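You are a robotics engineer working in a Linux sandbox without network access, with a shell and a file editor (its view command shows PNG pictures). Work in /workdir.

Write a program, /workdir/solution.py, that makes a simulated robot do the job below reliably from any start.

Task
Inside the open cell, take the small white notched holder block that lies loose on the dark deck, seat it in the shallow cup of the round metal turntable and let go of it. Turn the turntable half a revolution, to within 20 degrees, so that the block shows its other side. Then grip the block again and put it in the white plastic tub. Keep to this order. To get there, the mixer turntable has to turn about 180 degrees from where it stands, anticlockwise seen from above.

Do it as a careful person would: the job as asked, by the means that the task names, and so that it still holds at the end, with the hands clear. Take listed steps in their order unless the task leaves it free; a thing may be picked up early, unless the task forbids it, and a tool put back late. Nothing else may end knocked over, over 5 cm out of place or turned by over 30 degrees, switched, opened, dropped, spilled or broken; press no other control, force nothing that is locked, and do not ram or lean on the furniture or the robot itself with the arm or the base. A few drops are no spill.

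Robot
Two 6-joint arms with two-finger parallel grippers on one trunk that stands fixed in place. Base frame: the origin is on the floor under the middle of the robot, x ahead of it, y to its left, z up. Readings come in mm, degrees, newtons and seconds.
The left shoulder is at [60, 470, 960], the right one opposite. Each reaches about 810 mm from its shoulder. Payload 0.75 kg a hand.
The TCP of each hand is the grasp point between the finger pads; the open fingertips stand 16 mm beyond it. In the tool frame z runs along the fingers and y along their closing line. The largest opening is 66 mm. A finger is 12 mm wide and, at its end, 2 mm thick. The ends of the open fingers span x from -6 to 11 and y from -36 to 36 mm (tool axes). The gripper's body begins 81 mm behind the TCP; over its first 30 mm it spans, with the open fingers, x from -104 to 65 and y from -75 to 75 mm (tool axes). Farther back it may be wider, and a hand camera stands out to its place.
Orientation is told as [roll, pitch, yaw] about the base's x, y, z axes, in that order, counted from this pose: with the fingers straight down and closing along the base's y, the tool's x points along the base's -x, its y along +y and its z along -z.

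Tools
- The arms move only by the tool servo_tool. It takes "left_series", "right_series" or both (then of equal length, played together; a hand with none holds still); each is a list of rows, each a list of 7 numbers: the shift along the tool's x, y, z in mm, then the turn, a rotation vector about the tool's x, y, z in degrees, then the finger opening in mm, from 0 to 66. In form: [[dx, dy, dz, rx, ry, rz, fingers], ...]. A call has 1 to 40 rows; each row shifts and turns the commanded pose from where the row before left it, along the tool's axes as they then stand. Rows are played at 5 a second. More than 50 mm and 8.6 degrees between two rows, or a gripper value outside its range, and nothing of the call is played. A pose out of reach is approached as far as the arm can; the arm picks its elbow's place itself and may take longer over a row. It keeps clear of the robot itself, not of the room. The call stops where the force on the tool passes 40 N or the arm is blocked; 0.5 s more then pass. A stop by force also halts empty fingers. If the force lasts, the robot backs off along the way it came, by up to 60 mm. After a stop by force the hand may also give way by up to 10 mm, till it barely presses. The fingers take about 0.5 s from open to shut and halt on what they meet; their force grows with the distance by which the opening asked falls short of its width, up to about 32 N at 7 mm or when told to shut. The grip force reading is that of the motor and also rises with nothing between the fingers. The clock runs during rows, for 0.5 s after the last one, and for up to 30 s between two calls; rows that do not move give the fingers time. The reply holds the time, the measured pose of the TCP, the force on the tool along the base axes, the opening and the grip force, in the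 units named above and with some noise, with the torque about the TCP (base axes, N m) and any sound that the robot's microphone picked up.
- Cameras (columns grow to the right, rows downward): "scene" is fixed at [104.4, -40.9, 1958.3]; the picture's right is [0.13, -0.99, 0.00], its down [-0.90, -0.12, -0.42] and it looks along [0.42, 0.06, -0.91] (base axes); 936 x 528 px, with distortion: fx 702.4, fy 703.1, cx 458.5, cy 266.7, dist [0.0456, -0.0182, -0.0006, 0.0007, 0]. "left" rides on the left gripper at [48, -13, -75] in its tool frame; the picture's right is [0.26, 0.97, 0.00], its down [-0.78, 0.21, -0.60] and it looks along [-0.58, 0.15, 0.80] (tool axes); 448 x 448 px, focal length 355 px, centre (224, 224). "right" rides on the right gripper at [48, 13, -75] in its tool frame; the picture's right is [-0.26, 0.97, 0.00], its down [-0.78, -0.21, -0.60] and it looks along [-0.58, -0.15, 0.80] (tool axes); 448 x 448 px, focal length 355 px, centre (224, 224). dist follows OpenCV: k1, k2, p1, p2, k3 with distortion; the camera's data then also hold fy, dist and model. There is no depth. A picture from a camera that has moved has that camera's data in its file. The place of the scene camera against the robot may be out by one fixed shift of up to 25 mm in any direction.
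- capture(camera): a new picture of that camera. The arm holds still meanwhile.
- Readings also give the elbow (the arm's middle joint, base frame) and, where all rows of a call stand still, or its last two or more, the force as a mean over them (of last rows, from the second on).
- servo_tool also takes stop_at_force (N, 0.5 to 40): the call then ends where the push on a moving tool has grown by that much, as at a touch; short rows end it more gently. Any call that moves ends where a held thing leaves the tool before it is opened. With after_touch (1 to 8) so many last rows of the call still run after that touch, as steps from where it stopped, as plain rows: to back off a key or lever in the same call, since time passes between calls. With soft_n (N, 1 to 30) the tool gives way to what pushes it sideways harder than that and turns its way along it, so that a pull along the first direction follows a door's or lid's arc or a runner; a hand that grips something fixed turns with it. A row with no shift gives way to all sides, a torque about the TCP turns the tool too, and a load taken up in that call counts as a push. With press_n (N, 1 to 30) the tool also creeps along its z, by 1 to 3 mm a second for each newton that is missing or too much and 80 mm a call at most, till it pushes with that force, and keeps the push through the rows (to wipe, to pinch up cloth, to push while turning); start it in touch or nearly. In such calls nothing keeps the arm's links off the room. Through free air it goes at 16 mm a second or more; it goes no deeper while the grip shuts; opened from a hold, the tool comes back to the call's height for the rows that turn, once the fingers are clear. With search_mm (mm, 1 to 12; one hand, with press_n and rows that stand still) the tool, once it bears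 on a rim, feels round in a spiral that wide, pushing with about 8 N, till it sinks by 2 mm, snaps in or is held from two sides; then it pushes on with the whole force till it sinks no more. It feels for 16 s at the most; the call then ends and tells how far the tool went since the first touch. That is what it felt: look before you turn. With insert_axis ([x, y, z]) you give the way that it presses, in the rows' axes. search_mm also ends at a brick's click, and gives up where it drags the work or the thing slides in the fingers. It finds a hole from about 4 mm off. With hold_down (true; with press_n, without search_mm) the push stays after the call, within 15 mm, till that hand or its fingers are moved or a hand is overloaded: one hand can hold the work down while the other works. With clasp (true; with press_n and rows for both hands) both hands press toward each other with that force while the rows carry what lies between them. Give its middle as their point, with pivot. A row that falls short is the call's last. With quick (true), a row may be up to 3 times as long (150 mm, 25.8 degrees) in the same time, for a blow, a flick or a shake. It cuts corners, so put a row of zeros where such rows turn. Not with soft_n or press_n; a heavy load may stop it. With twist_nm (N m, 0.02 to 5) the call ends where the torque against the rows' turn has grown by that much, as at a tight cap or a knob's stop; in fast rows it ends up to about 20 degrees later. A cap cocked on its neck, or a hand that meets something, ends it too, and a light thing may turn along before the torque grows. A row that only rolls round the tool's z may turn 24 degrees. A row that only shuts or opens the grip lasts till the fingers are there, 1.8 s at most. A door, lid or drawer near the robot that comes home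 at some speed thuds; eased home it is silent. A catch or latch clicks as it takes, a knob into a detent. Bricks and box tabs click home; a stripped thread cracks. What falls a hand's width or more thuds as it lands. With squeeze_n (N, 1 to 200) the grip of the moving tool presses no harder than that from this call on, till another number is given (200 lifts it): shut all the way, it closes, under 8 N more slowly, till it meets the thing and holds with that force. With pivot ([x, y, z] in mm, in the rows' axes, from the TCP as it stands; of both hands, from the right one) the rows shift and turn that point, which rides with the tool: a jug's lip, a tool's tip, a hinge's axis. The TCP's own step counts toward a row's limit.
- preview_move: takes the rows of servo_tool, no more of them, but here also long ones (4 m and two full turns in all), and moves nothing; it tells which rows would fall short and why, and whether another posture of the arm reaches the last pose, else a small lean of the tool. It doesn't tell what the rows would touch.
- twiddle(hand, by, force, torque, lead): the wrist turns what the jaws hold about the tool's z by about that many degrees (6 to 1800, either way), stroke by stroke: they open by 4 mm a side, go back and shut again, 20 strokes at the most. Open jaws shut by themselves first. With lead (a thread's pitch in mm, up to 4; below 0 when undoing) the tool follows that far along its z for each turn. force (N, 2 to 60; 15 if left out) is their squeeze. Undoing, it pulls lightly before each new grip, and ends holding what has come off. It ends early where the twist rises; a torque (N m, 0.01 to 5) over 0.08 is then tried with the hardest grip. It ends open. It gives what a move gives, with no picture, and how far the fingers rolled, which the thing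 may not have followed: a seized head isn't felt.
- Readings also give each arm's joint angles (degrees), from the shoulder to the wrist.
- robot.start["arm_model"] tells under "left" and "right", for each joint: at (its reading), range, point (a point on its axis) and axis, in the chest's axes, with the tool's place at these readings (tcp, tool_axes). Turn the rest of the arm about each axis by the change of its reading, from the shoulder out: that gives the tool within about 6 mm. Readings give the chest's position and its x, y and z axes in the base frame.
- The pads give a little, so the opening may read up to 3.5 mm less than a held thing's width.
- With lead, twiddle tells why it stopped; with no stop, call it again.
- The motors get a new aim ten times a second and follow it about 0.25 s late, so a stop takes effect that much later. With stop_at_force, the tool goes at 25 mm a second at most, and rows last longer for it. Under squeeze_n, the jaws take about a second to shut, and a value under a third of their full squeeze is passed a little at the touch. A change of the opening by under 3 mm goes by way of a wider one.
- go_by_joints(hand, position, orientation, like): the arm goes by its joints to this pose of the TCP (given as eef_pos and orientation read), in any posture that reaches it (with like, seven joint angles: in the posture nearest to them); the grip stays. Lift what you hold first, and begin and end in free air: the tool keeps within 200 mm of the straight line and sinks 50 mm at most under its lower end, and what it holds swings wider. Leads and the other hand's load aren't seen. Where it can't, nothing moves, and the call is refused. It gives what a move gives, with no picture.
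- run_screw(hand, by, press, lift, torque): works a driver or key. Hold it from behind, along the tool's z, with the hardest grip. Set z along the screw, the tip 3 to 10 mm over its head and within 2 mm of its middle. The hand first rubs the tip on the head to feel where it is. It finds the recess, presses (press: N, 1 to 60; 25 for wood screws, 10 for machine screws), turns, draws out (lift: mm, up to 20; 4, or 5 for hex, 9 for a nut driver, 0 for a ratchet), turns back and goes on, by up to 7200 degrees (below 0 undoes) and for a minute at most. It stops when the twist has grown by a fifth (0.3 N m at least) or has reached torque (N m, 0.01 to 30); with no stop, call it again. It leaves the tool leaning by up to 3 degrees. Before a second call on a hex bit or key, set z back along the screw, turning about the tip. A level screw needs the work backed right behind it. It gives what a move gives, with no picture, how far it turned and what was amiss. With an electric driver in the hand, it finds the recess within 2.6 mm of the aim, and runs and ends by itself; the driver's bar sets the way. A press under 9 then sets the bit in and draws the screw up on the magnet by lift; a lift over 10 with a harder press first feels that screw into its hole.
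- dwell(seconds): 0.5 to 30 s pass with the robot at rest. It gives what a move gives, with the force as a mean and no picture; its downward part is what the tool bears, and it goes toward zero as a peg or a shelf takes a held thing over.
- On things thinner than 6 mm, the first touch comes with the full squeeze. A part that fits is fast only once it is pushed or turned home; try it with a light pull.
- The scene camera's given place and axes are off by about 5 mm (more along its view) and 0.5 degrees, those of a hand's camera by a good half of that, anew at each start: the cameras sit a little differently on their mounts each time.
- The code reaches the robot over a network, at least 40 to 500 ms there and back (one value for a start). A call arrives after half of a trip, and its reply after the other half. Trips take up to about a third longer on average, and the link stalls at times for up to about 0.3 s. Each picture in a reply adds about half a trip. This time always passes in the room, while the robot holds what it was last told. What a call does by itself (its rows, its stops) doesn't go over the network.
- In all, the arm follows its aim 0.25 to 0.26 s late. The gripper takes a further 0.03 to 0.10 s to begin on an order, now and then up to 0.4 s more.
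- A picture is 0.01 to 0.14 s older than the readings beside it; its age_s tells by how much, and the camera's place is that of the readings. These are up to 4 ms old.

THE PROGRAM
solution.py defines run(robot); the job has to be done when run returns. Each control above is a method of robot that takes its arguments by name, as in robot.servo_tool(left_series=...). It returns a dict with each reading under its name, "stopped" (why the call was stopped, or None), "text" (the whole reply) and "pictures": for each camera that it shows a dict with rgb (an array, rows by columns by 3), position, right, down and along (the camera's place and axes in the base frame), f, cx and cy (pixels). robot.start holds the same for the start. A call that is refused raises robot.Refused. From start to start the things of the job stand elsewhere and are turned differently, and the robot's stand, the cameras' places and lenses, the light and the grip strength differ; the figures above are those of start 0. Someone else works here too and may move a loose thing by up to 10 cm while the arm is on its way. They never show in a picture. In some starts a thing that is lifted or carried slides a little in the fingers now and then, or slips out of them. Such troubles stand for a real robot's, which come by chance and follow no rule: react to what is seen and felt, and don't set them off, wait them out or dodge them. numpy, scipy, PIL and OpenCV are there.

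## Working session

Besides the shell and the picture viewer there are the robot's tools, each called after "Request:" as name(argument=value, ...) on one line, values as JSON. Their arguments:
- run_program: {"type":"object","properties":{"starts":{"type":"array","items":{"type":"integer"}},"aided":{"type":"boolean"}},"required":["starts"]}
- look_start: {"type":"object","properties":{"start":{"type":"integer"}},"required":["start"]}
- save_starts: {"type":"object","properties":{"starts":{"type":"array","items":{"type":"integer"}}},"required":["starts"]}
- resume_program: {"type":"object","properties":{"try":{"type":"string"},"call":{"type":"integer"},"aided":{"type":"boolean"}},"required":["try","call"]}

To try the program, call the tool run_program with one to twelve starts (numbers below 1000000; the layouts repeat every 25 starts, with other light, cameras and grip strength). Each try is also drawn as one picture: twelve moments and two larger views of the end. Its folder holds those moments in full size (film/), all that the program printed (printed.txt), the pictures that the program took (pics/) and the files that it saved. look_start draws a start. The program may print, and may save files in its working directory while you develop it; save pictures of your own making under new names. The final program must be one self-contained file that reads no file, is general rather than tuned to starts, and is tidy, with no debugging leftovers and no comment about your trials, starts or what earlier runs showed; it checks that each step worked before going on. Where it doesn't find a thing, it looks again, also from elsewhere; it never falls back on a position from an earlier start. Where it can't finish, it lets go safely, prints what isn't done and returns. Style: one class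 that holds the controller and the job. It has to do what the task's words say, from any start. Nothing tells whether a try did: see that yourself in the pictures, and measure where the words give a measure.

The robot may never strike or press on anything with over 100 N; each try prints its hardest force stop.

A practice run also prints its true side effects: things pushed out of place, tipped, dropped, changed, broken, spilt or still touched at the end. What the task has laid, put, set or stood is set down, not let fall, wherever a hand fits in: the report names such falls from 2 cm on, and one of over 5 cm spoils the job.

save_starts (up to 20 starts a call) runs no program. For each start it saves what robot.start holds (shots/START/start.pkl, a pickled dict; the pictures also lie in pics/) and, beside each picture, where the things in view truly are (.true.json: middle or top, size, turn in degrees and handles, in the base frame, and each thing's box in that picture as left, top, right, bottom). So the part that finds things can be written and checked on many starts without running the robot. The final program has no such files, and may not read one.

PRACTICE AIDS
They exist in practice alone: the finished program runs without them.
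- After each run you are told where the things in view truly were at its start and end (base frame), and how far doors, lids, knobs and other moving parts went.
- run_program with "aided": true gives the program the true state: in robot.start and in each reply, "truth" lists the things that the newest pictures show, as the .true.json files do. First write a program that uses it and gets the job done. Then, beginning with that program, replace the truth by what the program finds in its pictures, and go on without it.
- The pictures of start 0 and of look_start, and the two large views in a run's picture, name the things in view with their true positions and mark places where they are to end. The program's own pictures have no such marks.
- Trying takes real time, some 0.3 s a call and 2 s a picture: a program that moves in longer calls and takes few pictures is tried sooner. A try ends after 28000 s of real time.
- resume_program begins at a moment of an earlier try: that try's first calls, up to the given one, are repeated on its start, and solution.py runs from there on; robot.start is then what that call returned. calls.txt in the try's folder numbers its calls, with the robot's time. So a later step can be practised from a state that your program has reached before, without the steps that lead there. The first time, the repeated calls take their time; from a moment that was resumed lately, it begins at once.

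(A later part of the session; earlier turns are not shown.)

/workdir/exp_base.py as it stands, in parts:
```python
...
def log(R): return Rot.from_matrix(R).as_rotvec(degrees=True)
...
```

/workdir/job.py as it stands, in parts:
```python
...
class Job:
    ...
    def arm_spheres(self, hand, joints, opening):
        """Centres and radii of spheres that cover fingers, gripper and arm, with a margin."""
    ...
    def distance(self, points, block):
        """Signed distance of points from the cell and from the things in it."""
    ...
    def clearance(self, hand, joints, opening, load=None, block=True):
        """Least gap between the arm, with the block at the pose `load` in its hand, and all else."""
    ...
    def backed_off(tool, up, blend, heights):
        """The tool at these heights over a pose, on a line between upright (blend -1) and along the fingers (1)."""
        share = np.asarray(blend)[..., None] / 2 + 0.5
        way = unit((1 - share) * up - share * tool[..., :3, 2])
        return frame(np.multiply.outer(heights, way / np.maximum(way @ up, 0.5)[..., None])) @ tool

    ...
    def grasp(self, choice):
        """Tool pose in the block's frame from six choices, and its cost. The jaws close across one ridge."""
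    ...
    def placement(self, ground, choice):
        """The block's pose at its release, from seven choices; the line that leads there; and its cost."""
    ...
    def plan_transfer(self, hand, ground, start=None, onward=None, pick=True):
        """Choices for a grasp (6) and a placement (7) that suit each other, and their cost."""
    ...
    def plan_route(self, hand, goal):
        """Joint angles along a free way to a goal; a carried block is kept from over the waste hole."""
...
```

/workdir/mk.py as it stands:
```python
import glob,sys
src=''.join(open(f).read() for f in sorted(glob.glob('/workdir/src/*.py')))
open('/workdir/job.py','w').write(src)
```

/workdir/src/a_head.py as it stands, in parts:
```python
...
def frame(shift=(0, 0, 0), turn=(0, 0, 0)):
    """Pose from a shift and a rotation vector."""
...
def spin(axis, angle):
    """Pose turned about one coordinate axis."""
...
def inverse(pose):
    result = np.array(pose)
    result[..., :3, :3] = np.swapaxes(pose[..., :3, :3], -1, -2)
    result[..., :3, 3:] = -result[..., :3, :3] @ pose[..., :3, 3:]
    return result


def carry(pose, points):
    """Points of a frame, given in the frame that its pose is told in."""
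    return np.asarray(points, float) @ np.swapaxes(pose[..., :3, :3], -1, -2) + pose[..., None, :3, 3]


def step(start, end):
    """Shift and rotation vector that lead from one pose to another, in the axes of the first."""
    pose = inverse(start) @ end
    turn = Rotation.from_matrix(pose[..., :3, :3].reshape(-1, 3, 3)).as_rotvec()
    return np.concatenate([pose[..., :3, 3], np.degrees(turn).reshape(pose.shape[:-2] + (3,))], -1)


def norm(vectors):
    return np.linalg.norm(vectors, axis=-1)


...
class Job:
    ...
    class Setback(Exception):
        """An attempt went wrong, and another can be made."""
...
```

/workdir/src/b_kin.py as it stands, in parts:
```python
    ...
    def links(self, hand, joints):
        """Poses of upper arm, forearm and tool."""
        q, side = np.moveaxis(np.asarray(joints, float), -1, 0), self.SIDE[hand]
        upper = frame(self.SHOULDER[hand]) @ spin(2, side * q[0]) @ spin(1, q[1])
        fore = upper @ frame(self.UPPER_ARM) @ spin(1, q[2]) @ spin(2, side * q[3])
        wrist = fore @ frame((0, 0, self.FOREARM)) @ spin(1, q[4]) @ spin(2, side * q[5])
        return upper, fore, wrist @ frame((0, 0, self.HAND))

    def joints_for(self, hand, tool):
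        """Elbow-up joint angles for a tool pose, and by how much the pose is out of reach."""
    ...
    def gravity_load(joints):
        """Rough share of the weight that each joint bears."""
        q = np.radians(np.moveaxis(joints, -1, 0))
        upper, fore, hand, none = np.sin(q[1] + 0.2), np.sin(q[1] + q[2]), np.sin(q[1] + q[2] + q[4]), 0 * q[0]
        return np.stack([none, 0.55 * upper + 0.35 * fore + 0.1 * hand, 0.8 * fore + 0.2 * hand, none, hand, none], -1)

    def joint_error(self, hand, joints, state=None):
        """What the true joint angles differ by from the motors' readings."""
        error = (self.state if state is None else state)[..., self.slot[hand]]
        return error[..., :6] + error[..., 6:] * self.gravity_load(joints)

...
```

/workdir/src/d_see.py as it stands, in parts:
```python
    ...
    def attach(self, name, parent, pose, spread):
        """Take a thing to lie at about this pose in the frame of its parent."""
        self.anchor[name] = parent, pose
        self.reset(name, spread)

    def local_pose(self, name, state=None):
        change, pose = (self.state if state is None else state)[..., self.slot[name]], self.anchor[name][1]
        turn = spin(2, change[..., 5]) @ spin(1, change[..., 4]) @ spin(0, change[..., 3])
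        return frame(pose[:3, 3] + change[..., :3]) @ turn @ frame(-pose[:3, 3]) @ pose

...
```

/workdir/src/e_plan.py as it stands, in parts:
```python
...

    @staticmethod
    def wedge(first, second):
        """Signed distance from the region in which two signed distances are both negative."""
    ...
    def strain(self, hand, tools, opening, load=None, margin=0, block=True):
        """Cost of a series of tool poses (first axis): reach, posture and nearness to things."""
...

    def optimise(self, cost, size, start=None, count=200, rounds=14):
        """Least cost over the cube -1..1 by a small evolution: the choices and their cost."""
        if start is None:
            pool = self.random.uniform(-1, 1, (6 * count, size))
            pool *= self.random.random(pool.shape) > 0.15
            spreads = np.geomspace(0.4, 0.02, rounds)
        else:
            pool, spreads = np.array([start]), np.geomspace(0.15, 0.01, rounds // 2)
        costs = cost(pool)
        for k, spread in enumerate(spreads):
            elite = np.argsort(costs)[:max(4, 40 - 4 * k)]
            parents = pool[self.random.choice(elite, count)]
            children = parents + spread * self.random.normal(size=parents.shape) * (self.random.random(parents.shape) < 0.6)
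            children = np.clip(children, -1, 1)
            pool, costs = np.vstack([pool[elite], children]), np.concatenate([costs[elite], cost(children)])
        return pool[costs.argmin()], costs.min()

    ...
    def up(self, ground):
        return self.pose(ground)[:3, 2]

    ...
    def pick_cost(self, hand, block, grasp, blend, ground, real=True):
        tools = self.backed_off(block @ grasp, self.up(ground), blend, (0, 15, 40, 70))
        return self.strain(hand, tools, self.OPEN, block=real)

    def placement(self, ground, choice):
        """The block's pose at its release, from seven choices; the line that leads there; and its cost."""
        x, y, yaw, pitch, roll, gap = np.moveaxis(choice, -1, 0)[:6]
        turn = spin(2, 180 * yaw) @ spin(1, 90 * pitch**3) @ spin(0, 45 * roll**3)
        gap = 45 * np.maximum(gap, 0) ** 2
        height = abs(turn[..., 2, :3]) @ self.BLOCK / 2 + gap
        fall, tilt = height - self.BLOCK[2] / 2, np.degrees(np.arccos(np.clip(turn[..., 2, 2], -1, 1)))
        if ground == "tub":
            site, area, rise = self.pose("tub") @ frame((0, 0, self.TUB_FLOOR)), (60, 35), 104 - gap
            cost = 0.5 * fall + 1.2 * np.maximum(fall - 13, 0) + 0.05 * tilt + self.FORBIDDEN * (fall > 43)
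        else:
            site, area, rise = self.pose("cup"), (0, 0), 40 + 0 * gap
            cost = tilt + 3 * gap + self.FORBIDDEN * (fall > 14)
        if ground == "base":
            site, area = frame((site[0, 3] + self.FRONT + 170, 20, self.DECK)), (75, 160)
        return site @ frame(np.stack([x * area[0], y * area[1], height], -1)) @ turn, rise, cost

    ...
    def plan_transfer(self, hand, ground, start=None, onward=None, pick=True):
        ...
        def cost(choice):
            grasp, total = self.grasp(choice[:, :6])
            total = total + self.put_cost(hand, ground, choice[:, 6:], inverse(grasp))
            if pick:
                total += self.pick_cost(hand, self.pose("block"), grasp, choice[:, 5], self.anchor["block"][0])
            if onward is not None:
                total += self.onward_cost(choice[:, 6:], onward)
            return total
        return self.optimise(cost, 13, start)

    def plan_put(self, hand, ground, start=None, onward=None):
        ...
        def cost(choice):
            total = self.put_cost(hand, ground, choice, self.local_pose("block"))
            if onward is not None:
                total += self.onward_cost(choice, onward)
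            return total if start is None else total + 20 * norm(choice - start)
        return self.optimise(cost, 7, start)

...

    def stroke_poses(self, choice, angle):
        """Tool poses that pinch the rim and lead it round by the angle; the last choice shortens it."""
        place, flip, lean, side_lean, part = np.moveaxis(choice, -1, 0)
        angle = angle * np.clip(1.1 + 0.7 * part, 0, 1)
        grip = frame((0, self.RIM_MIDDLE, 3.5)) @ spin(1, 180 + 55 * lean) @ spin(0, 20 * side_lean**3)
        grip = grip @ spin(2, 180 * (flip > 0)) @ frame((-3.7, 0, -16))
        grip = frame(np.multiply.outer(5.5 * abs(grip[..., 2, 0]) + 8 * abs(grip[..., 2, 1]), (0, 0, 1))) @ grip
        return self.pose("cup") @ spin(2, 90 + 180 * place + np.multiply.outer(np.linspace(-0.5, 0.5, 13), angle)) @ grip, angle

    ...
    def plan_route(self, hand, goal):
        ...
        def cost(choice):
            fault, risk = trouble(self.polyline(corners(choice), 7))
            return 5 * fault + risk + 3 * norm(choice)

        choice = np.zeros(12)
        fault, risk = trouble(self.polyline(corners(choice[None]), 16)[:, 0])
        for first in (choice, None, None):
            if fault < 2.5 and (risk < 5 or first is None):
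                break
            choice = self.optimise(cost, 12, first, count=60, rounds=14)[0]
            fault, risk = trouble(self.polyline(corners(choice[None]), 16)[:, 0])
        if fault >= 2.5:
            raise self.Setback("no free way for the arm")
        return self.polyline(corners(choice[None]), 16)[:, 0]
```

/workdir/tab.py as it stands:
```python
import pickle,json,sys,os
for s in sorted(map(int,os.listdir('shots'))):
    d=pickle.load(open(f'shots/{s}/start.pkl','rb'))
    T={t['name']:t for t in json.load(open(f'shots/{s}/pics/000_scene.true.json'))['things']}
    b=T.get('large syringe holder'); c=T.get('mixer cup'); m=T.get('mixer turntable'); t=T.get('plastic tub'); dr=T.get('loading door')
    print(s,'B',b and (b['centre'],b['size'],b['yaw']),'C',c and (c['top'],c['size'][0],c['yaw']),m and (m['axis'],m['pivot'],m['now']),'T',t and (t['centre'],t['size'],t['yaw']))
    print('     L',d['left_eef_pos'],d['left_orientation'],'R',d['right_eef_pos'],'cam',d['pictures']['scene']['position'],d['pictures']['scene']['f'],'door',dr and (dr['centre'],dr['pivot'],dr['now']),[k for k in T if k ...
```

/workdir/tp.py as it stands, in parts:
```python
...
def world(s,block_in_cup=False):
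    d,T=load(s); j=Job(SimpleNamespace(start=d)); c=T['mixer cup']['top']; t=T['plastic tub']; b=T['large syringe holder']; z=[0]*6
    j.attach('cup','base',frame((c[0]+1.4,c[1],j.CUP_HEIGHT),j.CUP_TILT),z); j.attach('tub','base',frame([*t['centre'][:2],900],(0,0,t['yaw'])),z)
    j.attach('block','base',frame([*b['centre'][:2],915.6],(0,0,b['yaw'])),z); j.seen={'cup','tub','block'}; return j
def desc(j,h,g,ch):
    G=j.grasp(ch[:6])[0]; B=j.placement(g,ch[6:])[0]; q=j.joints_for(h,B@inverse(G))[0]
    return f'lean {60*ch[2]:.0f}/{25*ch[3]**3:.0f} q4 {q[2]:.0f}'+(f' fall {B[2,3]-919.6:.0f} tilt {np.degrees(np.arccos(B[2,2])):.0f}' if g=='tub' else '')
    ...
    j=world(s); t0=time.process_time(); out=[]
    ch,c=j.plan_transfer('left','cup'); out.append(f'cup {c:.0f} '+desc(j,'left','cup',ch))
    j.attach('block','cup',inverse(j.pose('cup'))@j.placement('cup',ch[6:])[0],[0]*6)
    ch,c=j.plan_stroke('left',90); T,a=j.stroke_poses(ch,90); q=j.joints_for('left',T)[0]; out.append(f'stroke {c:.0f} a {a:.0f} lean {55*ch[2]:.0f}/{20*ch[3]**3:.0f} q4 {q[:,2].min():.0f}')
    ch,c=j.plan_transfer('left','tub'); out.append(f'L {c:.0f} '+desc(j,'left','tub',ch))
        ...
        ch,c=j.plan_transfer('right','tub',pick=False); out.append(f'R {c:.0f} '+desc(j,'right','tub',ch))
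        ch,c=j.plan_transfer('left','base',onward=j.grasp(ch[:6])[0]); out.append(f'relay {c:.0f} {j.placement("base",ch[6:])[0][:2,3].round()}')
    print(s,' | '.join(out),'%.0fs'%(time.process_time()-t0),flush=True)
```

View /workdir/start0/pics/000_scene.png

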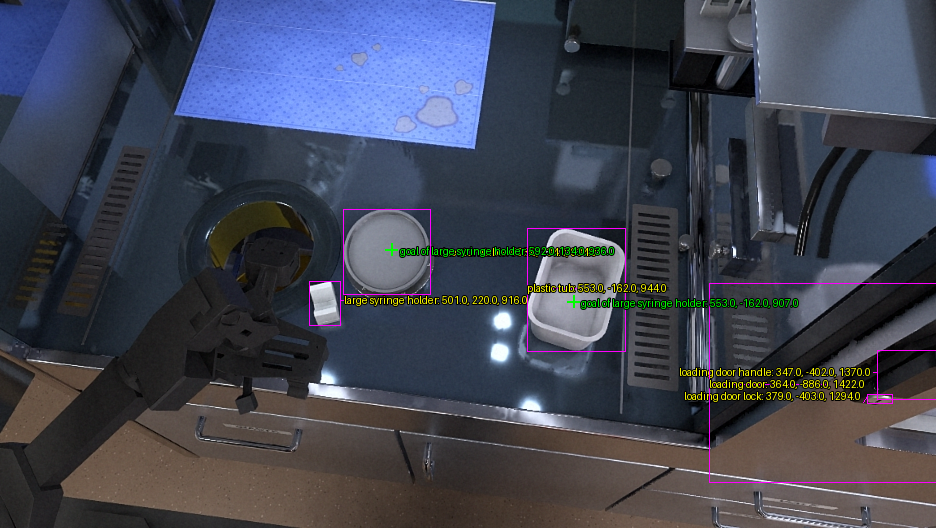

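View /workdir/start0/pics/000_left.png

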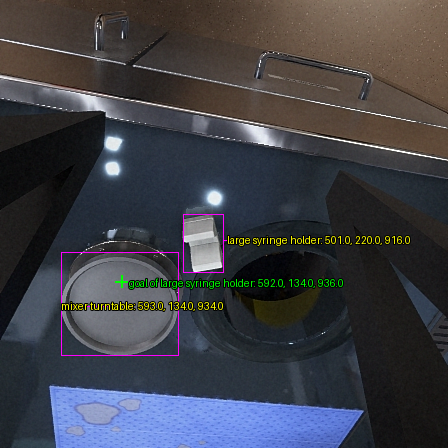

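```bash
cd /workdir && cat exp4.py lg.py geo.py mont.py && python3 tab.py | head -30 && ls runs runs/005_start0
```

```text
def run(robot):
    e=E(robot); h='left'; f=open('out.txt','w')
    def Q(q4): return [25,72-(q4-11.3)/2-11.3,q4,0,140-(72+(q4-11.3)/2),0]
    def mv(q4,n):
        q0=ik(h,*e.cmd[h]); q1=np.array(Q(q4)); P=[e.cmd[h]]+[fk(h,q0+(q1-q0)*t) for t in np.linspace(0,1,n+1)[1:]]
        rows=[[*map(float,a[1].T@(b[0]-a[0])),*map(float,log(a[1].T@b[1])),66] for a,b in zip(P,P[1:])]
        r=robot.servo_tool(left_series=rows); e.rec('go',r); e.cmd[h]=e.pose(h) if r['stopped'] else P[-1]
        q=ik(h,*e.pose(h)); f.write('%d>%.0f F%.0f%s | '%(q4,q[2],np.linalg.norm(r['left_wrist_force']),' STOP'+r['stopped'][14:17] if r['stopped'] else ''))
    gq(e,h,Q(75))
    for q4 in (60,50,42,35,28,22,28,35,42,50,60): mv(q4,6)
    f.write('\n  fast: ')
    for q4 in (40,22,40,60): mv(q4,4)
    f.write('\n  joints: ')
    for q4 in (22,60):
        p,R=fk(h,Q(q4)); t0=e.last['t']
        r=robot.go_by_joints(hand=h,position=p.tolist(),orientation=Rot.from_matrix(R@R0.T).as_euler('xyz',degrees=True).tolist()); e.rec('j',r)
        f.write('%s %s %.1fs | '%((ik(h,*e.pose(h))-Q(q4)).round(1),r['stopped'],r['t']-t0))
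    f.write('\n'); f.close()
import pickle,sys,cv2,numpy as np
from mont import mont
def pics(path):
    L=pickle.load(open(path,'rb')); out=[]
    for i,(tag,r,cmd) in enumerate(L):
        for c,p in (r.get('pictures') or {}).items(): out.append((i,c,p,r))
    return L,out
if __name__=='__main__':
    L,o=pics(sys.argv[1]); ims=[]
    print([(i,c[0]) for i,c,p,r in o])
    idx=list(map(int,sys.argv[4:]))
    for i,c,p,r in o:
        if i in idx and c!='scene':
            im=p['rgb'][:,:,::-1].copy(); cv2.putText(im,f'{i}{c[0]}',(5,25),0,0.8,(0,255,0),2); ims.append(im)
    if ims: cv2.imwrite(sys.argv[2],mont(ims,int(sys.argv[3])))
import pickle,json,cv2,numpy as np
def load(s):
    d=pickle.load(open(f'shots/{s}/start.pkl','rb'))
    T={t['name']:t for t in json.load(open(f'shots/{s}/pics/000_scene.true.json'))['things']}
    return d,T
def proj(p,P):
    P=np.asarray(P,float)
    R=np.array([p['right'],p['down'],p['along']])
    q=(P-np.array(p['position']))@R.T
    x=q[...,0]/q[...,2]; y=q[...,1]/q[...,2]
    if 'dist' in p:
        k1,k2,p1,p2,k3=p['dist']; r2=x*x+y*y; f=1+k1*r2+k2*r2*r2+k3*r2**3
        x,y=x*f+2*p1*x*y+p2*(r2+2*x*x), y*f+p1*(r2+2*y*y)+2*p2*x*y
    return np.stack([p['f']*x+p['cx'],p.get('fy',p['f'])*y+p['cy']],-1)
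def ray(p,uv):
    uv=np.asarray(uv,float).reshape(-1,2)
    K=np.array([[p['f'],0,p['cx']],[0,p.get('fy',p['f']),p['cy']],[0,0,1]])
    n=cv2.undistortPoints(uv[:,None],K,np.array(p.get('dist',np.zeros(5)),float))[:,0]
    R=np.array([p['right'],p['down'],p['along']])
    return np.c_[n,np.ones(len(n))]@R
def onplane(p,uv,z):
    r=ray(p,uv); c=np.array(p['position'])
    return c+r*((z-c[2])/r[:,2])[:,None]
import pickle,sys,cv2,numpy as np
def mont(ims,cols):
    h,w=ims[0].shape[:2]
    while len(ims)%cols: ims.append(np.zeros_like(ims[0]))
    return np.vstack([np.hstack(ims[i:i+cols]) for i in range(0,len(ims),cols)])
if __name__=='__main__':
    cam=sys.argv[1]; out=sys.argv[2]; cols=int(sys.argv[3]); ss=map(int,sys.argv[4:])
    ims=[]
    for s in ss:
        d=pickle.load(open(f'shots/{s}/start.pkl','rb'))
        im=d['pictures'][cam]['rgb'][:,:,::-1].copy()
        cv2.putText(im,str(s),(5,25),0,0.8,(0,255,0),2)
        ims.append(im)
    cv2.imwrite(out,mont(ims,cols))
0 B ([501.0, 220.0, 916.0], [60.0, 35.0, 32.0], -158.0) C ([592.0, 134.0, 936.0], 124.0, -90.0) ([-0.23, 0.03, 0.97], [595.0, 134.0, 926.0], -0.0) T ([553.0, -162.0, 944.0], [160.0, 110.0, 88.0], -11.0)
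     L [301.0, 186.7, 1174.5] [0.5, 0.5, -0.1] R [227.8, -642.1, 1158.3] cam [ 104.4  -40.9 1958.3] 702.4 door ([364.0, -886.0, 1422.0], [344.0, -1403.0, 0.0], 0.0) []
1 B ([484.0, 302.0, 916.0], [60.0, 35.0, 32.0], 136.0) C ([592.0, 184.0, 936.0], 124.0, -90.0) ([-0.23, 0.03, 0.97], [595.0, 184.0, 926.0], -0.0) T ([547.0, -6.0, 944.0], [160.0, 110.0, 88.0], 62.0)
     L [303.9, 287.5, 1176.2] [0.2, 0.4, 0.0] R [228.3, -641.9, 1158.2] cam [-211.   181.3 1732.4] 702.4 door ([364.0, -836.0, 1422.0], [344.0, -1353.0, 0.0], 0.0) ['bottle holder']
2 B ([437.0, 194.0, 916.0], [60.0, 35.0, 32.0], 55.0) C ([592.0, 184.0, 936.0], 124.0, -90.0) ([-0.23, 0.03, 0.97], [595.0, 184.0, 926.0], -0.0) T ([570.0, -161.0, 944.0], [160.0, 110.0, 88.0], 161.0)
     L [291.3, 202.4, 1199.8] [0.5, 0.4, -0.1] R [228.1, -642.4, 1157.9] cam [ -91.3  599.8 1946.4] 702.4 door ([364.0, -836.0, 1422.0], [344.0, -1353.0, 0.0], 0.0) []
3 B ([433.0, 266.0, 916.0], [60.0, 35.0, 32.0], 75.0) C ([542.0, 184.0, 936.0], 124.0, -90.0) ([-0.23, 0.03, 0.97], [545.0, 184.0, 926.0], -0.0) T ([450.0, -14.0, 944.0], [160.0, 110.0, 88.0], 42.0)
     L [272.8, 227.0, 1197.9] [0.5, 0.3, 0.0] R [227.0, -642.3, 1157.9] cam [ -13.2  575.1 2071.3] 702.4 door ([314.0, -836.0, 1422.0], [294.0, -1353.0, 0.0], 0.0) ['bottle holder']
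4 B ([376.0, 222.0, 916.0], [60.0, 35.0, 32.0], -6.0) C ([542.0, 134.0, 936.0], 124.0, -90.0) ([-0.23, 0.03, 0.97], [545.0, 134.0, 926.0], -0.0) T ([511.0, -25.0, 944.0], [160.0, 110.0, 88.0], 20.0)
     L [272.7, 227.3, 1175.4] [0.4, 0.3, 0.0] R [227.3, -642.5, 1157.4] cam [-116.3  156.  1790.5] 702.4 door ([314.0, -886.0, 1422.0], [294.0, -1403.0, 0.0], 0.0) []
5 B ([488.0, 234.0, 916.0], [60.0, 35.0, 32.0], 173.0) C ([592.0, 184.0, 936.0], 124.0, -90.0) ([-0.23, 0.03, 0.97], [595.0, 184.0, 926.0], -0.0) T ([456.0, -25.0, 944.0], [160.0, 110.0, 88.0], 58.0)
     L [301.1, 291.3, 1175.8] [0.3, 0.3, 0.0] R [228.0, -642.1, 1158.0] cam [  72.   591.4 2075.9] 702.4 door ([364.0, -836.0, 1422.0], [344.0, -1353.0, 0.0], 0.0) []
6 B ([463.0, 197.0, 916.0], [60.0, 35.0, 32.0], -108.0) C ([592.0, 184.0, 936.0], 124.0, -90.0) ([-0.23, 0.03, 0.97], [595.0, 184.0, 926.0], -0.0) T ([462.0, -63.0, 944.0], [160.0, 110.0, 88.0], 92.0)
     L [288.0, 206.7, 1175.3] [0.5, 0.4, 0.0] R [227.9, -642.3, 1158.5] cam [ 100.2 -706.6 1795.9] 702.4 door ([364.0, -836.0, 1422.0], [344.0, -1353.0, 0.0], 0.0) []
7 B ([444.0, 159.0, 916.0], [60.0, 35.0, 32.0], 41.0) C ([542.0, 134.0, 936.0], 124.0, -90.0) ([-0.23, 0.03, 0.97], [545.0, 134.0, 926.0], -0.0) T ([497.0, -81.0, 944.0], [160.0, 110.0, 88.0], -146.0)
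     L [254.8, 138.7, 1174.6] [0.6, 0.4, -0.1] R [226.5, -641.0, 1158.1] cam [ 192.   343.1 1759.3] 702.4 door ([314.0, -886.0, 1422.0], [294.0, -1403.0, 0.0], 0.0) []
8 B ([395.0, 253.0, 916.0], [60.0, 35.0, 32.0], -134.0) C ([542.0, 134.0, 936.0], 124.0, -90.0) ([-0.23, 0.03, 0.97], [545.0, 134.0, 926.0], -0.0) T ([413.0, -140.0, 944.0], [160.0, 110.0, 88.0], 160.0)
     L [271.5, 227.7, 1175.8] [0.3, 0.3, 0.0] R [227.1, -642.1, 1157.7] cam [  52.4  573.9 2090.5] 702.4 door ([314.0, -886.0, 1422.0], [294.0, -1403.0, 0.0], 0.0) []
9 B ([414.0, 172.0, 916.0], [60.0, 35.0, 32.0], -63.0) C ([592.0, 134.0, 936.0], 124.0, -90.0) ([-0.23, 0.03, 0.97], [595.0, 134.0, 926.0], -0.0) T ([484.0, -105.0, 944.0], [160.0, 110.0, 88.0], 63.0)
     L [307.0, 177.7, 1174.8] [0.5, 0.4, 0.0] R [227.7, -642.8, 1157.7] cam [  47.   562.9 2002.9] 702.4 door ([364.0, -886.0, 1422.0], [344.0, -1403.0, 0.0], 0.0) []
10 B ([521.0, 201.0, 916.0], [60.0, 35.0, 32.0], -32.0) C ([642.0, 134.0, 936.0], 124.0, -90.0) ([-0.23, 0.03, 0.97], [645.0, 134.0, 926.0], -0.0) T ([662.0, -231.0, 944.0], [160.0, 110.0, 88.0], -12.0)
     L [289.5, 204.3, 1174.8] [0.5, 0.5, -0.1] R [285.9, -552.1, 1158.3] cam [ 789.1  504.9 1614.5] 590.8 door ([414.0, -886.0, 1422.0], [394.0, -1403.0, 0.0], 0.0) []
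11 B ([458.0, 409.0, 916.0], [60.0, 35.0, 32.0], 29.0) C ([592.0, 184.0, 936.0], 124.0, -90.0) ([-0.23, 0.03, 0.97], [595.0, 184.0, 926.0], -0.0) T ([551.0, -111.0, 944.0], [160.0, 110.0, 88.0], -117.0)
     L [292.1, 201.0, 1175.9] [0.4, 0.3, -0.1] R [227.7, -642.5, 1157.9] cam [ 170.8  550.7 1827.2] 484.9 door ([364.0, -836.0, 1422.0], [344.0, -1353.0, 0.0], 0.0) []
12 B ([484.0, 87.0, 916.0], [60.0, 35.0, 32.0], 24.0) C ([592.0, 84.0, 936.0], 124.0, -90.0) ([-0.23, 0.03, 0.97], [595.0, 84.0, 926.0], -0.0) T ([655.0, -58.0, 944.0], [160.0, 110.0, 88.0], 98.0)
     L [296.4, 194.8, 1175.6] [0.4, 0.3, 0.0] R [227.7, -642.7, 1158.0] cam [ 125.1  225.5 1824.2] 702.4 door ([364.0, -936.0, 1422.0], [344.0, -1453.0, 0.0], 0.0) []
13 B ([419.0, 203.0, 916.0], [60.0, 35.0, 32.0], 59.0) C ([592.0, 184.0, 936.0], 124.0, -90.0) ([-0.23, 0.03, 0.97], [595.0, 184.0, 926.0], -0.0) T ([703.0, -120.0, 944.0], [160.0, 110.0, 88.0], -68.0)
     L [282.9, 213.9, 1175.4] [0.4, 0.4, 0.0] R [227.8, -642.1, 1158.7] cam [ 147.4  442.1 1711.9] 543.0 door ([364.0, -836.0, 1422.0], [344.0, -1353.0, 0.0], 0.0) []
14 B ([456.0, 357.0, 916.0], [60.0, 35.0, 32.0], 126.0) C ([592.0, 134.0, 936.0], 124.0, -90.0) ([-0.23, 0.03, 0.97], [595.0, 134.0, 926.0], -0.0) T ([501.0, -185.0, 944.0], [160.0, 110.0, 88.0], -105.0)
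     L [300.8, 187.6, 1174.8] [0.5, 0.4, -0.1] R [227.7, -642.7, 1158.3] cam [ 117.5  418.3 1866.6] 526.7 door ([364.0, -886.0, 1422.0], [344.0, -1403.0, 0.0], 0.0) []
runs:
003_start0
004_start0
005_start0
005_start12
005_start17
006_start10
006_start12
006_start23
006_start35
006_start48

runs/005_start0:
calls.txt
film
film.png
log.pkl
pics
printed.txt
solution.py
```

```bash
cd /workdir && cat > src/f_move.py <<'EOF'
    # ---------------------------------------------------------------- moving

    def take_readings(self, reply):
        for hand in self.SIDE:
            roll, pitch, yaw = reply[hand + "_orientation"]
            tool = frame(reply[hand + "_eef_pos"]) @ spin(2, yaw) @ spin(1, pitch) @ spin(0, roll) @ spin(1, 180)
            self.read[hand] = self.joints_for(hand, tool)[0]
            self.width[hand] = reply[hand + "_grip_width"]

    def lag(self, joints, direction):
        """What the soft joints stay off their command by, through weight and through friction."""
        load, learnt = self.gravity_load(joints)[..., 1:2], self.extra_lag[self.hand]
        sag = (0, -0.9, 0.2, 0.25, 0, 0) + load * (0, 2.3, 0, 0, 0, 0) + learnt[0]
        friction = (0.08, 0, 0.4, 0.15, 0.25, 0.25) + np.maximum(load, 0.3) * (0, 1.5, 0, 0, 0, 0) + learnt[1]
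        return sag - direction * friction

    def play(self, commands):
        """Send commanded poses as rows. Returns why the arm was stopped, if it was."""
        hand, poses = self.hand, [self.command[self.hand]]
        for pose in commands:
            row = step(poses[-1], pose)
            parts = np.linspace(0, 1, 2 + int(max(norm(row[:3]) / 48, norm(row[3:]) / 8.4)))[1:]
            poses += list(poses[-1] @ frame(np.outer(parts, row[:3]), np.outer(parts, row[3:])))
        for first in range(0, len(poses) - 1, 40):
            series = np.array(poses[first:first + 41])
            rows = [row + [self.opening[hand]] for row in step(series[:-1], series[1:]).round(4).tolist()]
            reply = self.robot.servo_tool(**{hand + "_series": rows})
            self.take_readings(reply)
            if reply["stopped"]:
                self.command[hand] = self.links(hand, self.read[hand])[2]
                return reply["stopped"]
            self.command[hand] = series[-1]
        return None

    def drive(self, path, pace, free=True):
        """Follow a path of true joint angles at so many mm a row, with the commands leading by the lag."""
        hand = self.hand
        path = path - self.joint_error(hand, path)
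        for _ in range(8):
            tools = self.links(hand, path)[2]
            rows = step(tools[:-1], tools[1:])
            turns = np.maximum(norm(rows[:, 3:]), abs(np.diff(path, axis=0)).max(1))
            length = np.append(0, np.cumsum(np.maximum(norm(rows[:, :3]) / pace, turns / (2 + pace / 5)) + 1e-6))
            count = int(length[-1]) + 3
            speed = np.minimum(np.minimum(np.arange(count) + 1, count - np.arange(count)), 3)
            marks = np.append(0, np.cumsum(speed)) / speed.sum() * length[-1]
            aims = np.stack([np.interp(marks, length, column) for column in path.T], -1)
            change = np.diff(aims, axis=0)
            direction = np.sign(change) * (abs(change) > 0.003)
            direction = np.vstack([direction[:1], direction, direction[-1:], direction[-1:], np.zeros(6)])
            aims = np.vstack([aims, [path[-1]] * 3])
            stopped = self.play(self.links(hand, aims - self.lag(aims, direction))[2])
            self.check_hold()
            if not stopped:
                break
            # Near full stretch the joints' friction alone reads as a large force; elsewhere a stop is a touch.
            if self.read[hand][2] > 55 or "force" not in stopped:
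                raise self.Setback(f"the arm was stopped: {stopped}")
            nearest = norm(path[:-1] - self.read[hand]).argmin()
            path, pace = np.vstack([self.read[hand], path[nearest + 1:]]), min(pace, 10)
        else:
            raise self.Setback("the arm does not get through")
        if free:
            steady = direction[-2] * (abs(direction[-6:-1].mean(0)) == 1)
            miss = np.clip(self.read[hand] - path[-1], -0.6, 0.6)
            self.extra_lag[hand] += 0.35 * miss * np.array([abs(steady), -steady])

    def slide(self, goal, pace=7, free=True):
        """Move the tool in a straight line."""
        start = self.pose(self.hand)
        parts = np.outer(np.linspace(0, 1, 13), step(start, goal))
        self.drive(self.joints_for(self.hand, start @ frame(parts[:, :3], parts[:, 3:]))[0], pace, free)

    def travel(self, joints):
        """Move the arm through free air."""
        self.drive(self.plan_route(self.hand, joints), 16 if self.holder else 22)

    def grip(self, opening):
        if opening != self.opening[self.hand]:
            self.opening[self.hand] = opening
            self.play([self.command[self.hand]] * 3)

    def check_hold(self):
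        if self.holder == self.hand and self.width[self.hand] < 8:
            self.attach("block", "base", self.pose("block"), np.ones(6))
            self.holder = None
            raise self.Setback("the block has slipped out of the fingers")

EOF
python3 mk.py && python3 - <<'EOF'
import pickle
L=pickle.load(open('/workdir/runs/005_start0/log.pkl','rb'))
for t,r,c in L[:3]: print(t,list(r.keys()))
EOF
(python3 tp.py 0 > v/tp0.txt & python3 tp.py 1 > v/tp1.txt; wait; cat v/tp0.txt v/tp1.txt | sort -n)
```

```text
start ['stopped', 't', 'left_eef_pos', 'left_orientation', 'left_wrist_force', 'left_ft_torque', 'left_grip_width', 'left_grasp_force', 'left_joint angles', 'left_elbow', 'right_eef_pos', 'right_orientation', 'right_wrist_force', 'right_ft_torque', 'right_grip_width', 'right_grasp_force', 'right_joint angles', 'right_elbow', 'chest position', 'chest axes', 'truth', 'pictures', 'arm_model']
go ['stopped', 't', 'left_eef_pos', 'left_orientation', 'left_wrist_force', 'left_mean force', 'left_ft_torque', 'left_grip_width', 'left_grasp_force', 'left_joint angles', 'left_elbow', 'right_eef_pos', 'right_orientation', 'right_wrist_force', 'right_mean force', 'right_ft_torque', 'right_grip_width', 'right_grasp_force', 'right_joint angles', 'right_elbow', "left joints allow a turn about the tool's z of", 'chest position', 'chest axes', 'truth', 'pictures']
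cap ['stopped', 'taken', 'truth', 'pictures']
0 cup 2 lean 11/-0 q4 11 | stroke 4 a 90 lean 20/0 q4 61 | L 153 lean 28/-1 q4 52 fall 13 tilt 46 | R 9 lean -4/1 q4 53 fall 7 tilt 16 | relay 7 [420. -64.] 9s
1 cup 4 lean 5/0 q4 43 | stroke 3 a 90 lean 5/-0 q4 63 | L 139 lean 13/-1 q4 47 fall 7 tilt 30 | R 146 lean -34/-0 q4 60 fall 0 tilt 0 | relay 3 [423.  99.] 9s
2 cup 2 lean -5/0 q4 33 | stroke 3 a 90 lean 5/0 q4 63 | L 159 lean -23/1 q4 52 fall 14 tilt 90 | R 143 lean -60/0 q4 11 fall 0 tilt 0 | relay 8 [430. 135.] 9s
3 cup 2 lean -0/0 q4 64 | stroke 3 a 90 lean 5/0 q4 68 | L 143 lean -0/-0 q4 84 fall 7 tilt 36 | R 22 lean 19/-0 q4 40 fall 20 tilt 6 | relay 11 [370.  89.] 9s
4 cup 2 lean -2/0 q4 36 | stroke 3 a 90 lean 5/0 q4 63 | L 147 lean -17/-0 q4 63 fall 7 tilt 28 | R 20 lean -55/1 q4 76 fall 14 tilt 90 | relay 10 [416. 125.] 8s
5 cup 2 lean 5/0 q4 42 | stroke 3 a 90 lean 5/-0 q4 63 | L 18 lean 24/-0 q4 76 fall 15 tilt 13 | R 19 lean 58/0 q4 81 fall 15 tilt 87 | relay 13 [420. 132.] 8s
6 cup 2 lean -5/0 q4 33 | stroke 3 a 90 lean 5/0 q4 63 | L 140 lean -17/-0 q4 54 fall 7 tilt 30 | R 17 lean 48/0 q4 81 fall 14 tilt 90 | relay 6 [422. 131.] 9s
7 cup 2 lean -2/-0 q4 37 | stroke 3 a 90 lean 5/0 q4 63 | L 147 lean -17/0 q4 50 fall 9 tilt 45 | R 6 lean -3/0 q4 56 fall 6 tilt 20 | relay 4 [370. -52.] 9s
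8 cup 2 lean -2/-0 q4 37 | stroke 3 a 90 lean 5/0 q4 63 | L 148 lean -20/0 q4 30 fall 8 tilt 31 | R 1 lean 3/0 q4 84 fall 0 tilt 0 | relay 12 [370. -27.] 9s
9 cup 2 lean -11/0 q4 27 | stroke 4 a 90 lean 20/0 q4 61 | L 145 lean -26/-0 q4 11 fall 11 tilt 36 | R 5 lean 3/0 q4 61 fall 4 tilt 17 | relay 18 [420. -23.] 9s
10 cup 3 lean -23/0 q4 11 | stroke 5 a 90 lean 34/0 q4 54 | L 541 lean -53/-15 q4 11 fall 5 tilt 20 | R 144 lean 60/-0 q4 85 fall 0 tilt 0 | relay 9 [486. 102.] 8s
11 cup 3 lean -5/0 q4 35 | stroke 3 a 90 lean 5/0 q4 63 | L 151 lean -20/-0 q4 43 fall 10 tilt 44 | R 12 lean 5/-0 q4 46 fall 13 tilt 25 | relay 7 [420. -97.] 9s
12 cup 4 lean -32/-0 q4 53 | stroke 4 a 90 lean 31/0 q4 57 | L 153 lean -38/0 q4 11 fall 10 tilt 44 | R 146 lean -58/-0 q4 11 fall 0 tilt 1 | relay 8 [448.  65.] 9s
13 cup 2 lean 6/-0 q4 39 | stroke 3 a 90 lean 5/0 q4 63 | L 172 lean 56/-0 q4 11 fall 10 tilt 27 | R 144 lean 50/-0 q4 11 fall 0 tilt 1 | relay 7 [427. 120.] 9s
14 cup 4 lean 11/0 q4 11 | stroke 4 a 90 lean 20/0 q4 61 | L 151 lean 26/-0 q4 45 fall 8 tilt 45 | R 1 lean 15/0 q4 36 fall 0 tilt 0 | relay 11 [420. -36.] 8s
15 cup 2 lean 0/0 q4 59 | stroke 3 a 90 lean 5/0 q4 68 | L 140 lean 27/-0 q4 11 fall 0 tilt 0 | R 3 lean -14/-0 q4 81 fall 2 tilt 7 | relay 19 [370.  62.] 8s
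16 cup 2 lean 0/-0 q4 65 | stroke 3 a 90 lean 5/0 q4 76 | L 138 lean 0/0 q4 79 fall 8 tilt 39 | R 6 lean -11/0 q4 11 fall 3 tilt 9 | relay 147 [374.  28.] 8s
17 cup 4 lean -20/-0 q4 11 | stroke 4 a 90 lean 31/0 q4 57 | L 163 lean -27/-1 q4 11 fall 13 tilt 30 | R 141 lean -55/0 q4 11 fall 0 tilt 0 | relay 4 [420. 140.] 9s
18 cup 3 lean 23/0 q4 11 | stroke 5 a 90 lean 34/0 q4 54 | L 168 lean 26/-2 q4 48 fall 14 tilt 90 | R 6 lean 14/-0 q4 37 fall 4 tilt 9 | relay 17 [470. -79.] 9s
19 cup 2 lean -5/0 q4 32 | stroke 3 a 90 lean 5/-0 q4 63 | L 143 lean -28/0 q4 11 fall 0 tilt 1 | R 142 lean -33/0 q4 50 fall 2 tilt 0 | relay 3 [420. 100.] 9s
20 cup 2 lean -5/0 q4 34 | stroke 3 a 90 lean 5/0 q4 63 | L 140 lean -16/0 q4 44 fall 7 tilt 37 | R 2 lean -21/-0 q4 80 fall 0 tilt 0 | relay 19 [420.  49.] 8s
21 cup 2 lean 0/0 q4 59 | stroke 3 a 90 lean 5/0 q4 68 | L 136 lean 15/-0 q4 77 fall 7 tilt 32 | R 140 lean 43/0 q4 71 fall 3 tilt 5 | relay 3 [373. 150.] 8s
22 cup 2 lean 0/-0 q4 78 | stroke 3 a 90 lean 5/0 q4 76 | L 140 lean 8/0 q4 22 fall 7 tilt 37 | R 24 lean -36/1 q4 85 fall 18 tilt 74 | relay 2 [392. 123.] 9s
23 cup 6 lean 37/0 q4 11 | stroke 18 a 63 lean -47/0 q4 42 | L 532 lean 42/-0 q4 11 fall 33 tilt 29 | R 144 lean -40/0 q4 11 fall 0 tilt 0 | relay 12 [520.  13.] 8s
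24 cup 3 lean -11/0 q4 49 | stroke 3 a 90 lean 5/0 q4 63 | L 147 lean -26/-1 q4 32 fall 0 tilt 0 | R 9 lean -1/-0 q4 54 fall 8 tilt 22 | relay 27 [420.  30.] 8s
```

```bash
cd /workdir && sed -i 's/q=j.joints_for(h,B@inverse(G))/q=j.joints_for(h,B@G)/' tp.py && cat > t13.py <<'EOF'
from tp import *
for s in (1,16,3):
    j=world(s); j.attach('block','cup',frame((0,0,15.6)),[0]*6)
    ch,c=j.plan_transfer('left','tub',pick=False); print(s,c,ch)
    load=inverse(j.grasp(ch[:6])[0]); block,rise,cost=j.placement('tub',ch[6:])
    heights = 4.5 + np.multiply.outer(np.linspace(0, 1, 6), rise - 4.5); tool=block@inverse(load)
    way = j.backed_off(tool, j.up('tub'), ch[12], 1)[..., :3, 3] - tool[..., :3, 3]
    T=frame(heights[..., None] * way) @ tool; q,short=j.joints_for('left',T); print(q,short,cost)
    C,R=j.arm_spheres('left',q,48); g=j.distance(C,False)-R; print(g.min(1),g.argmin(1),j.clearance('left',q,48,load,False))
EOF
python3 t13.py
```

```text
1 142.50333607640817 [ 1.   -0.06  0.44  0.14  0.58 -0.63  0.88  0.95  0.35  0.39  0.02  0.04 -0.89]
[[ 36.88  33.88  70.51  13.11  45.84 155.24]
 [ 36.86  32.78  68.52  12.5   48.85 156.14]
 [ 36.84  31.9   66.18  11.95  52.01 157.  ]
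 [ 36.82  31.25  63.46  11.46  55.31 157.82]
 [ 36.8   30.86  60.31  11.02  58.78 158.62]
 [ 36.78  30.77  56.66  10.64  62.46 159.4 ]] [0. 0. 0. 0. 0. 0.] 1.6375502546047487
[-7.   -6.46 -5.92 -5.42  7.1  26.42] [32 32 32  0  7  7] [-7.   -6.46 -5.92 -5.42 -1.41 17.  ]
16 140.54286777572716 [-0.32 -1.   -1.   -0.07  0.26 -0.85  0.2   0.06 -0.5   0.15  0.13 -0.16  0.89]
[[  36.04   39.91   73.18   67.31   59.45 -100.62]
 [  32.84   36.15   75.97   66.24   62.54 -100.93]
 [  29.52   32.84   77.8    64.99   65.98 -100.85]
 [  26.07   29.99   78.71   63.69   69.74 -100.48]
 [  22.52   27.62   78.72   62.43   73.82  -99.88]
 [  18.9    25.77   77.84   61.31   78.2   -99.1 ]] [0. 0. 0. 0. 0. 0.] 0.11534062086850708
[-6.58 -6.5  16.73 29.63 50.56 71.53] [ 50  54 105 107 107 107] [-6.58 -6.5  -2.44  7.21 37.69 71.01]
3 18.30823618292475 [-0.64  0.47 -0.82  0.26 -0.47  0.63  0.2  -0.49  0.44  1.   -0.6   0.01  0.04]
[[50.59 31.09 71.22 -3.04 36.88  4.03]
 [50.64 28.6  71.54 -2.94 39.05  3.92]
 [50.68 26.27 71.53 -2.85 41.39  3.81]
 [50.73 24.11 71.19 -2.76 43.89  3.7 ]
 [50.78 22.12 70.51 -2.68 46.55  3.59]
 [50.83 20.32 69.5  -2.61 49.37  3.48]] [0. 0. 0. 0. 0. 0.] 13.396242640393332
[ 1.21 14.45 28.73 40.65 52.96 66.88] [30 30  4  3 14 14] [ 0.51 14.45 27.99 21.82 15.36 19.45]
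```

```bash
cd /workdir && python3 - <<'EOF'
import re
s=open('src/e_plan.py').read()
a=s.index('    def placement('); b=s.index('    def stroke_poses(')
new='''    def placement(self, hand, ground, choice, load):
        """The block's pose at its release, from seven choices; the height to come down from; and the cost."""
        x, y, yaw, pitch, roll, gap = np.moveaxis(choice, -1, 0)[:6]
        site, area, gap = self.pose("cup"), (0, 0), 45 * np.maximum(gap, 0) ** 2
        turn = spin(2, 180 * yaw) @ spin(1, 30 * pitch**3) @ spin(0, 15 * roll**3)
        if ground == "base":
            site, area = frame((site[0, 3] + self.FRONT + 170, 20, self.DECK)), (75, 160)
        elif ground == "tub":  # any side of the block may lie down there, so the choices set the tool's way
            site, area = self.pose("tub") @ frame((0, 0, self.TUB_FLOOR)), (55, 30)
            shoulder = carry(inverse(site), [self.SHOULDER[hand]])[0]
            turn = spin(2, np.degrees(np.arctan2(-shoulder[1], -shoulder[0]))) @ spin(1, 150 - 38 * pitch)
            turn = turn @ spin(0, 30 * roll**3) @ spin(2, 180 * yaw) @ load * (1, 1, 1, 0) + np.diag((0, 0, 0, 1))
        height = abs(turn[..., 2, :3]) @ self.BLOCK / 2 + gap
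        fall, tilt = height - self.BLOCK[2] / 2, np.degrees(np.arccos(np.clip(turn[..., 2, 2], -1, 1)))
        block = site @ frame(np.stack([x * area[0], y * area[1], height], -1)) @ turn
        if ground == "tub":
            return block, 104 - gap, 0.5 * fall + 1.2 * np.maximum(fall - 13, 0) + 0.05 * tilt + self.FORBIDDEN * (fall > 43)
        return block, 40 + 0 * gap, tilt + 3 * gap + self.FORBIDDEN * (fall > 14)

    def put_poses(self, hand, ground, choice, load, shares):
        """Tool poses at these shares of the way up from a placement, and the placement's cost."""
        block, rise, cost = self.placement(hand, ground, choice, load)
        tool = block @ inverse(load)
        way = self.backed_off(tool, self.up(ground), choice[..., 6], 1)[..., :3, 3] - tool[..., :3, 3]
        return frame(np.multiply.outer(shares, rise)[..., None] * way) @ tool, cost

    def put_cost(self, hand, ground, choice, load, onward):
        tools, cost = self.put_poses(hand, ground, choice, load, np.linspace(0, 1, 6 if ground == "tub" else 3))
        if onward is not None:
            cost = cost + self.pick_cost("right", tools[0] @ load, onward, 0.5, "base", real=False)
        tools[0] = frame(4.5 * self.up(ground)) @ tools[0]
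        return cost + self.strain(hand, tools, self.AJAR, load, block=False)

    def plan_transfer(self, hand, ground, start=None, onward=None, pick=True):
        """Choices for a grasp (6) and a placement (7) that suit each other, and their cost.

        A placement on the deck must also suit the grasp `onward` of the right hand.
        """
        def cost(choice):
            grasp, total = self.grasp(choice[:, :6])
            total = total + self.put_cost(hand, ground, choice[:, 6:], inverse(grasp), onward)
            if pick:
                total += self.pick_cost(hand, self.pose("block"), grasp, choice[:, 5], self.anchor["block"][0])
            return total
        return self.optimise(cost, 13, start)

    def plan_put(self, hand, ground, start=None, onward=None):
        """Choices for a placement of the block as it lies in the hand, and their cost."""
        return self.optimise(lambda choice: self.put_cost(hand, ground, choice, self.local_pose("block"), onward), 7, start)

'''
s=s[:a]+new+s[b:]
s=s.replace('''            return total if start is None else total + 20 * norm(choice - start)
        return self.optimise(cost, 5, start)''','''            return total
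        return self.optimise(cost, 5, start)''')
a=s.index('    def optimise('); b=s.index('    @staticmethod\n    def backed_off')
s=s[:a]+'''    def optimise(self, cost, size, start=None, count=200, rounds=16, loyalty=10):
        """Least cost over the cube -1..1 by a small evolution: the choices and their cost."""
        def rate(choices):
            return cost(choices) + (0 if start is None else loyalty * norm(choices - start))

        if start is None:
            pool = self.random.uniform(-1, 1, (6 * count, size))
            pool *= self.random.random(pool.shape) > 0.25
            spreads = np.geomspace(0.4, 0.02, rounds)
        else:
            pool, spreads = np.array([start]), np.geomspace(0.15, 0.01, rounds // 2)
        costs = rate(pool)
        for k, spread in enumerate(spreads):
            elite = np.argsort(costs)[:max(4, 40 - 4 * k)]
            parents = pool[self.random.choice(elite, count)]
            noise = self.random.normal(size=parents.shape) * (self.random.random(parents.shape) < 0.5)
            children = np.clip(parents + spread * noise, -1, 1)
            pool, costs = np.vstack([pool[elite], children]), np.concatenate([costs[elite], rate(children)])
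        return pool[costs.argmin()], costs.min()

'''+s[b:]
s=s.replace('''            return 5 * fault + risk + 3 * norm(choice)''','''            return 5 * fault + risk + 3 * norm(choice)''').replace('self.optimise(cost, 12, first, count=60, rounds=14)','self.optimise(cost, 12, first, count=60, loyalty=0)')
open('src/e_plan.py','w').write(s)
t=open('tp.py').read()
t=t.replace("B=j.placement(g,ch[6:])[0]","B=j.placement(h,g,ch[6:],inverse(G))[0]").replace("j.placement('cup',ch[6:])","j.placement('left','cup',ch[6:],None)").replace('j.placement("base",ch[6:])','j.placement("left","base",ch[6:],None)')
t=t.replace("out.append(f'cup {c:.0f} '+desc(j,'left','cup',ch))","out.append(f'cup {c:.0f}')").replace("out.append(f'stroke {c:.0f} a {a:.0f} lean {55*ch[2]:.0f}/{20*ch[3]**3:.0f} q4 {q[:,2].min():.0f}')","out.append(f'stroke {c:.0f}')")
open('tp.py','w').write(t)
EOF
python3 mk.py; (python3 tp.py 0 > v/tp0.txt & python3 tp.py 1 > v/tp1.txt; wait; cat v/tp0.txt v/tp1.txt | sort -n)
```

```text
0 cup 2 | stroke 4 | L 157 lean 17/-0 q4 43 fall 8 tilt 50 | R 9 lean 5/0 q4 65 fall 9 tilt 25 | relay 7 [420. -98.] 9s
1 cup 4 | stroke 3 | L 150 lean 26/0 q4 69 fall 3 tilt 6 | R 26 lean 53/0 q4 51 fall 17 tilt 88 | relay 7 [426. 137.] 8s
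2 cup 2 | stroke 3 | L 162 lean 22/-0 q4 44 fall 13 tilt 48 | R 18 lean -59/-0 q4 61 fall 15 tilt 90 | relay 13 [449. 127.] 10s
3 cup 2 | stroke 3 | L 11 lean 10/0 q4 68 fall 12 tilt 28 5s
4 cup 2 | stroke 3 | L 23 lean -3/-0 q4 50 fall 19 tilt 43 | R 18 lean 56/0 q4 62 fall 14 tilt 90 | relay 11 [409. 144.] 10s
5 cup 2 | stroke 3 | L 17 lean 6/0 q4 57 fall 16 tilt 40 | R 13 lean 4/0 q4 57 fall 13 tilt 29 | relay 40 [420.  93.] 9s
6 cup 2 | stroke 3 | L 27 lean -28/-0 q4 53 fall 19 tilt 67 | R 6 lean 9/-0 q4 65 fall 4 tilt 17 | relay 141 [420. -83.] 8s
7 cup 2 | stroke 3 | L 32 lean -23/1 q4 39 fall 19 tilt 68 | R 6 lean 2/-0 q4 59 fall 5 tilt 18 | relay 4 [370. -60.] 9s
8 cup 2 | stroke 3 | L 144 lean -25/0 q4 60 fall 1 tilt 2 | R 1 lean 1/0 q4 78 fall 0 tilt 0 | relay 12 [370. -19.] 9s
9 cup 2 | stroke 4 | L 150 lean -26/0 q4 65 fall 9 tilt 21 | R 4 lean 7/0 q4 67 fall 4 tilt 13 | relay 18 [420.  35.] 10s
10 cup 3 | stroke 5 | L 549 lean -35/-0 q4 11 fall 16 tilt 33 | R 20 lean -56/-0 q4 52 fall 14 tilt 90 | relay 13 [471.  60.] 8s
11 cup 3 | stroke 3 | L 156 lean -16/0 q4 55 fall 10 tilt 45 | R 19 lean 57/-0 q4 63 fall 14 tilt 90 | relay 11 [426. 139.] 8s
12 cup 4 | stroke 4 | L 157 lean -36/-0 q4 45 fall 7 tilt 15 | R 148 lean -19/0 q4 50 fall 9 tilt 36 | relay 4 [420. -60.] 10s
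13 cup 2 | stroke 3 | L 193 lean -33/-0 q4 30 fall 16 tilt 36 | R 151 lean 55/-0 q4 62 fall 5 tilt 21 | relay 5 [447. 121.] 9s
14 cup 4 | stroke 4 | L 156 lean 21/0 q4 46 fall 8 tilt 50 | R 3 lean 9/-0 q4 70 fall 3 tilt 9 | relay 7 [420. -89.] 9s
15 cup 2 | stroke 3 | L 147 lean -4/-0 q4 67 fall 13 tilt 45 | R 3 lean 13/0 q4 71 fall 2 tilt 9 | relay 19 [370.  65.] 10s
16 cup 2 | stroke 3 | L 13 lean 4/-0 q4 59 fall 13 tilt 25 5s
17 cup 4 | stroke 4 | L 160 lean -27/0 q4 46 fall 11 tilt 48 | R 27 lean 37/0 q4 49 fall 19 tilt 76 | relay 3 [424. 104.] 8s
18 cup 3 | stroke 5 | L 162 lean 26/-0 q4 43 fall 8 tilt 53 | R 4 lean 5/0 q4 62 fall 4 tilt 16 | relay 23 [470. -70.] 9s
19 cup 2 | stroke 3 | L 146 lean 28/0 q4 75 fall 1 tilt 2 | R 140 lean 31/0 q4 73 fall 3 tilt 5 | relay 3 [420.  61.] 6s
20 cup 2 | stroke 3 | L 150 lean -13/0 q4 63 fall 8 tilt 35 | R 3 lean 17/-0 q4 66 fall 1 tilt 3 | relay 23 [420.  53.] 9s
21 cup 2 | stroke 3 | L 12 lean 5/0 q4 57 fall 13 tilt 24 5s
22 cup 2 | stroke 3 | L 149 lean -29/-0 q4 65 fall 1 tilt 4 | R 18 lean -57/0 q4 72 fall 14 tilt 90 | relay 12 [370. 162.] 8s
23 cup 6 | stroke 18 | L 609 lean 37/0 q4 11 fall 12 tilt 73 | R 144 lean -40/0 q4 65 fall 0 tilt 1 | relay 9 [520.   5.] 8s
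24 cup 3 | stroke 3 | L 21 lean -6/0 q4 54 fall 17 tilt 49 | R 8 lean 1/0 q4 56 fall 9 tilt 22 | relay 33 [420.  83.] 8s
```

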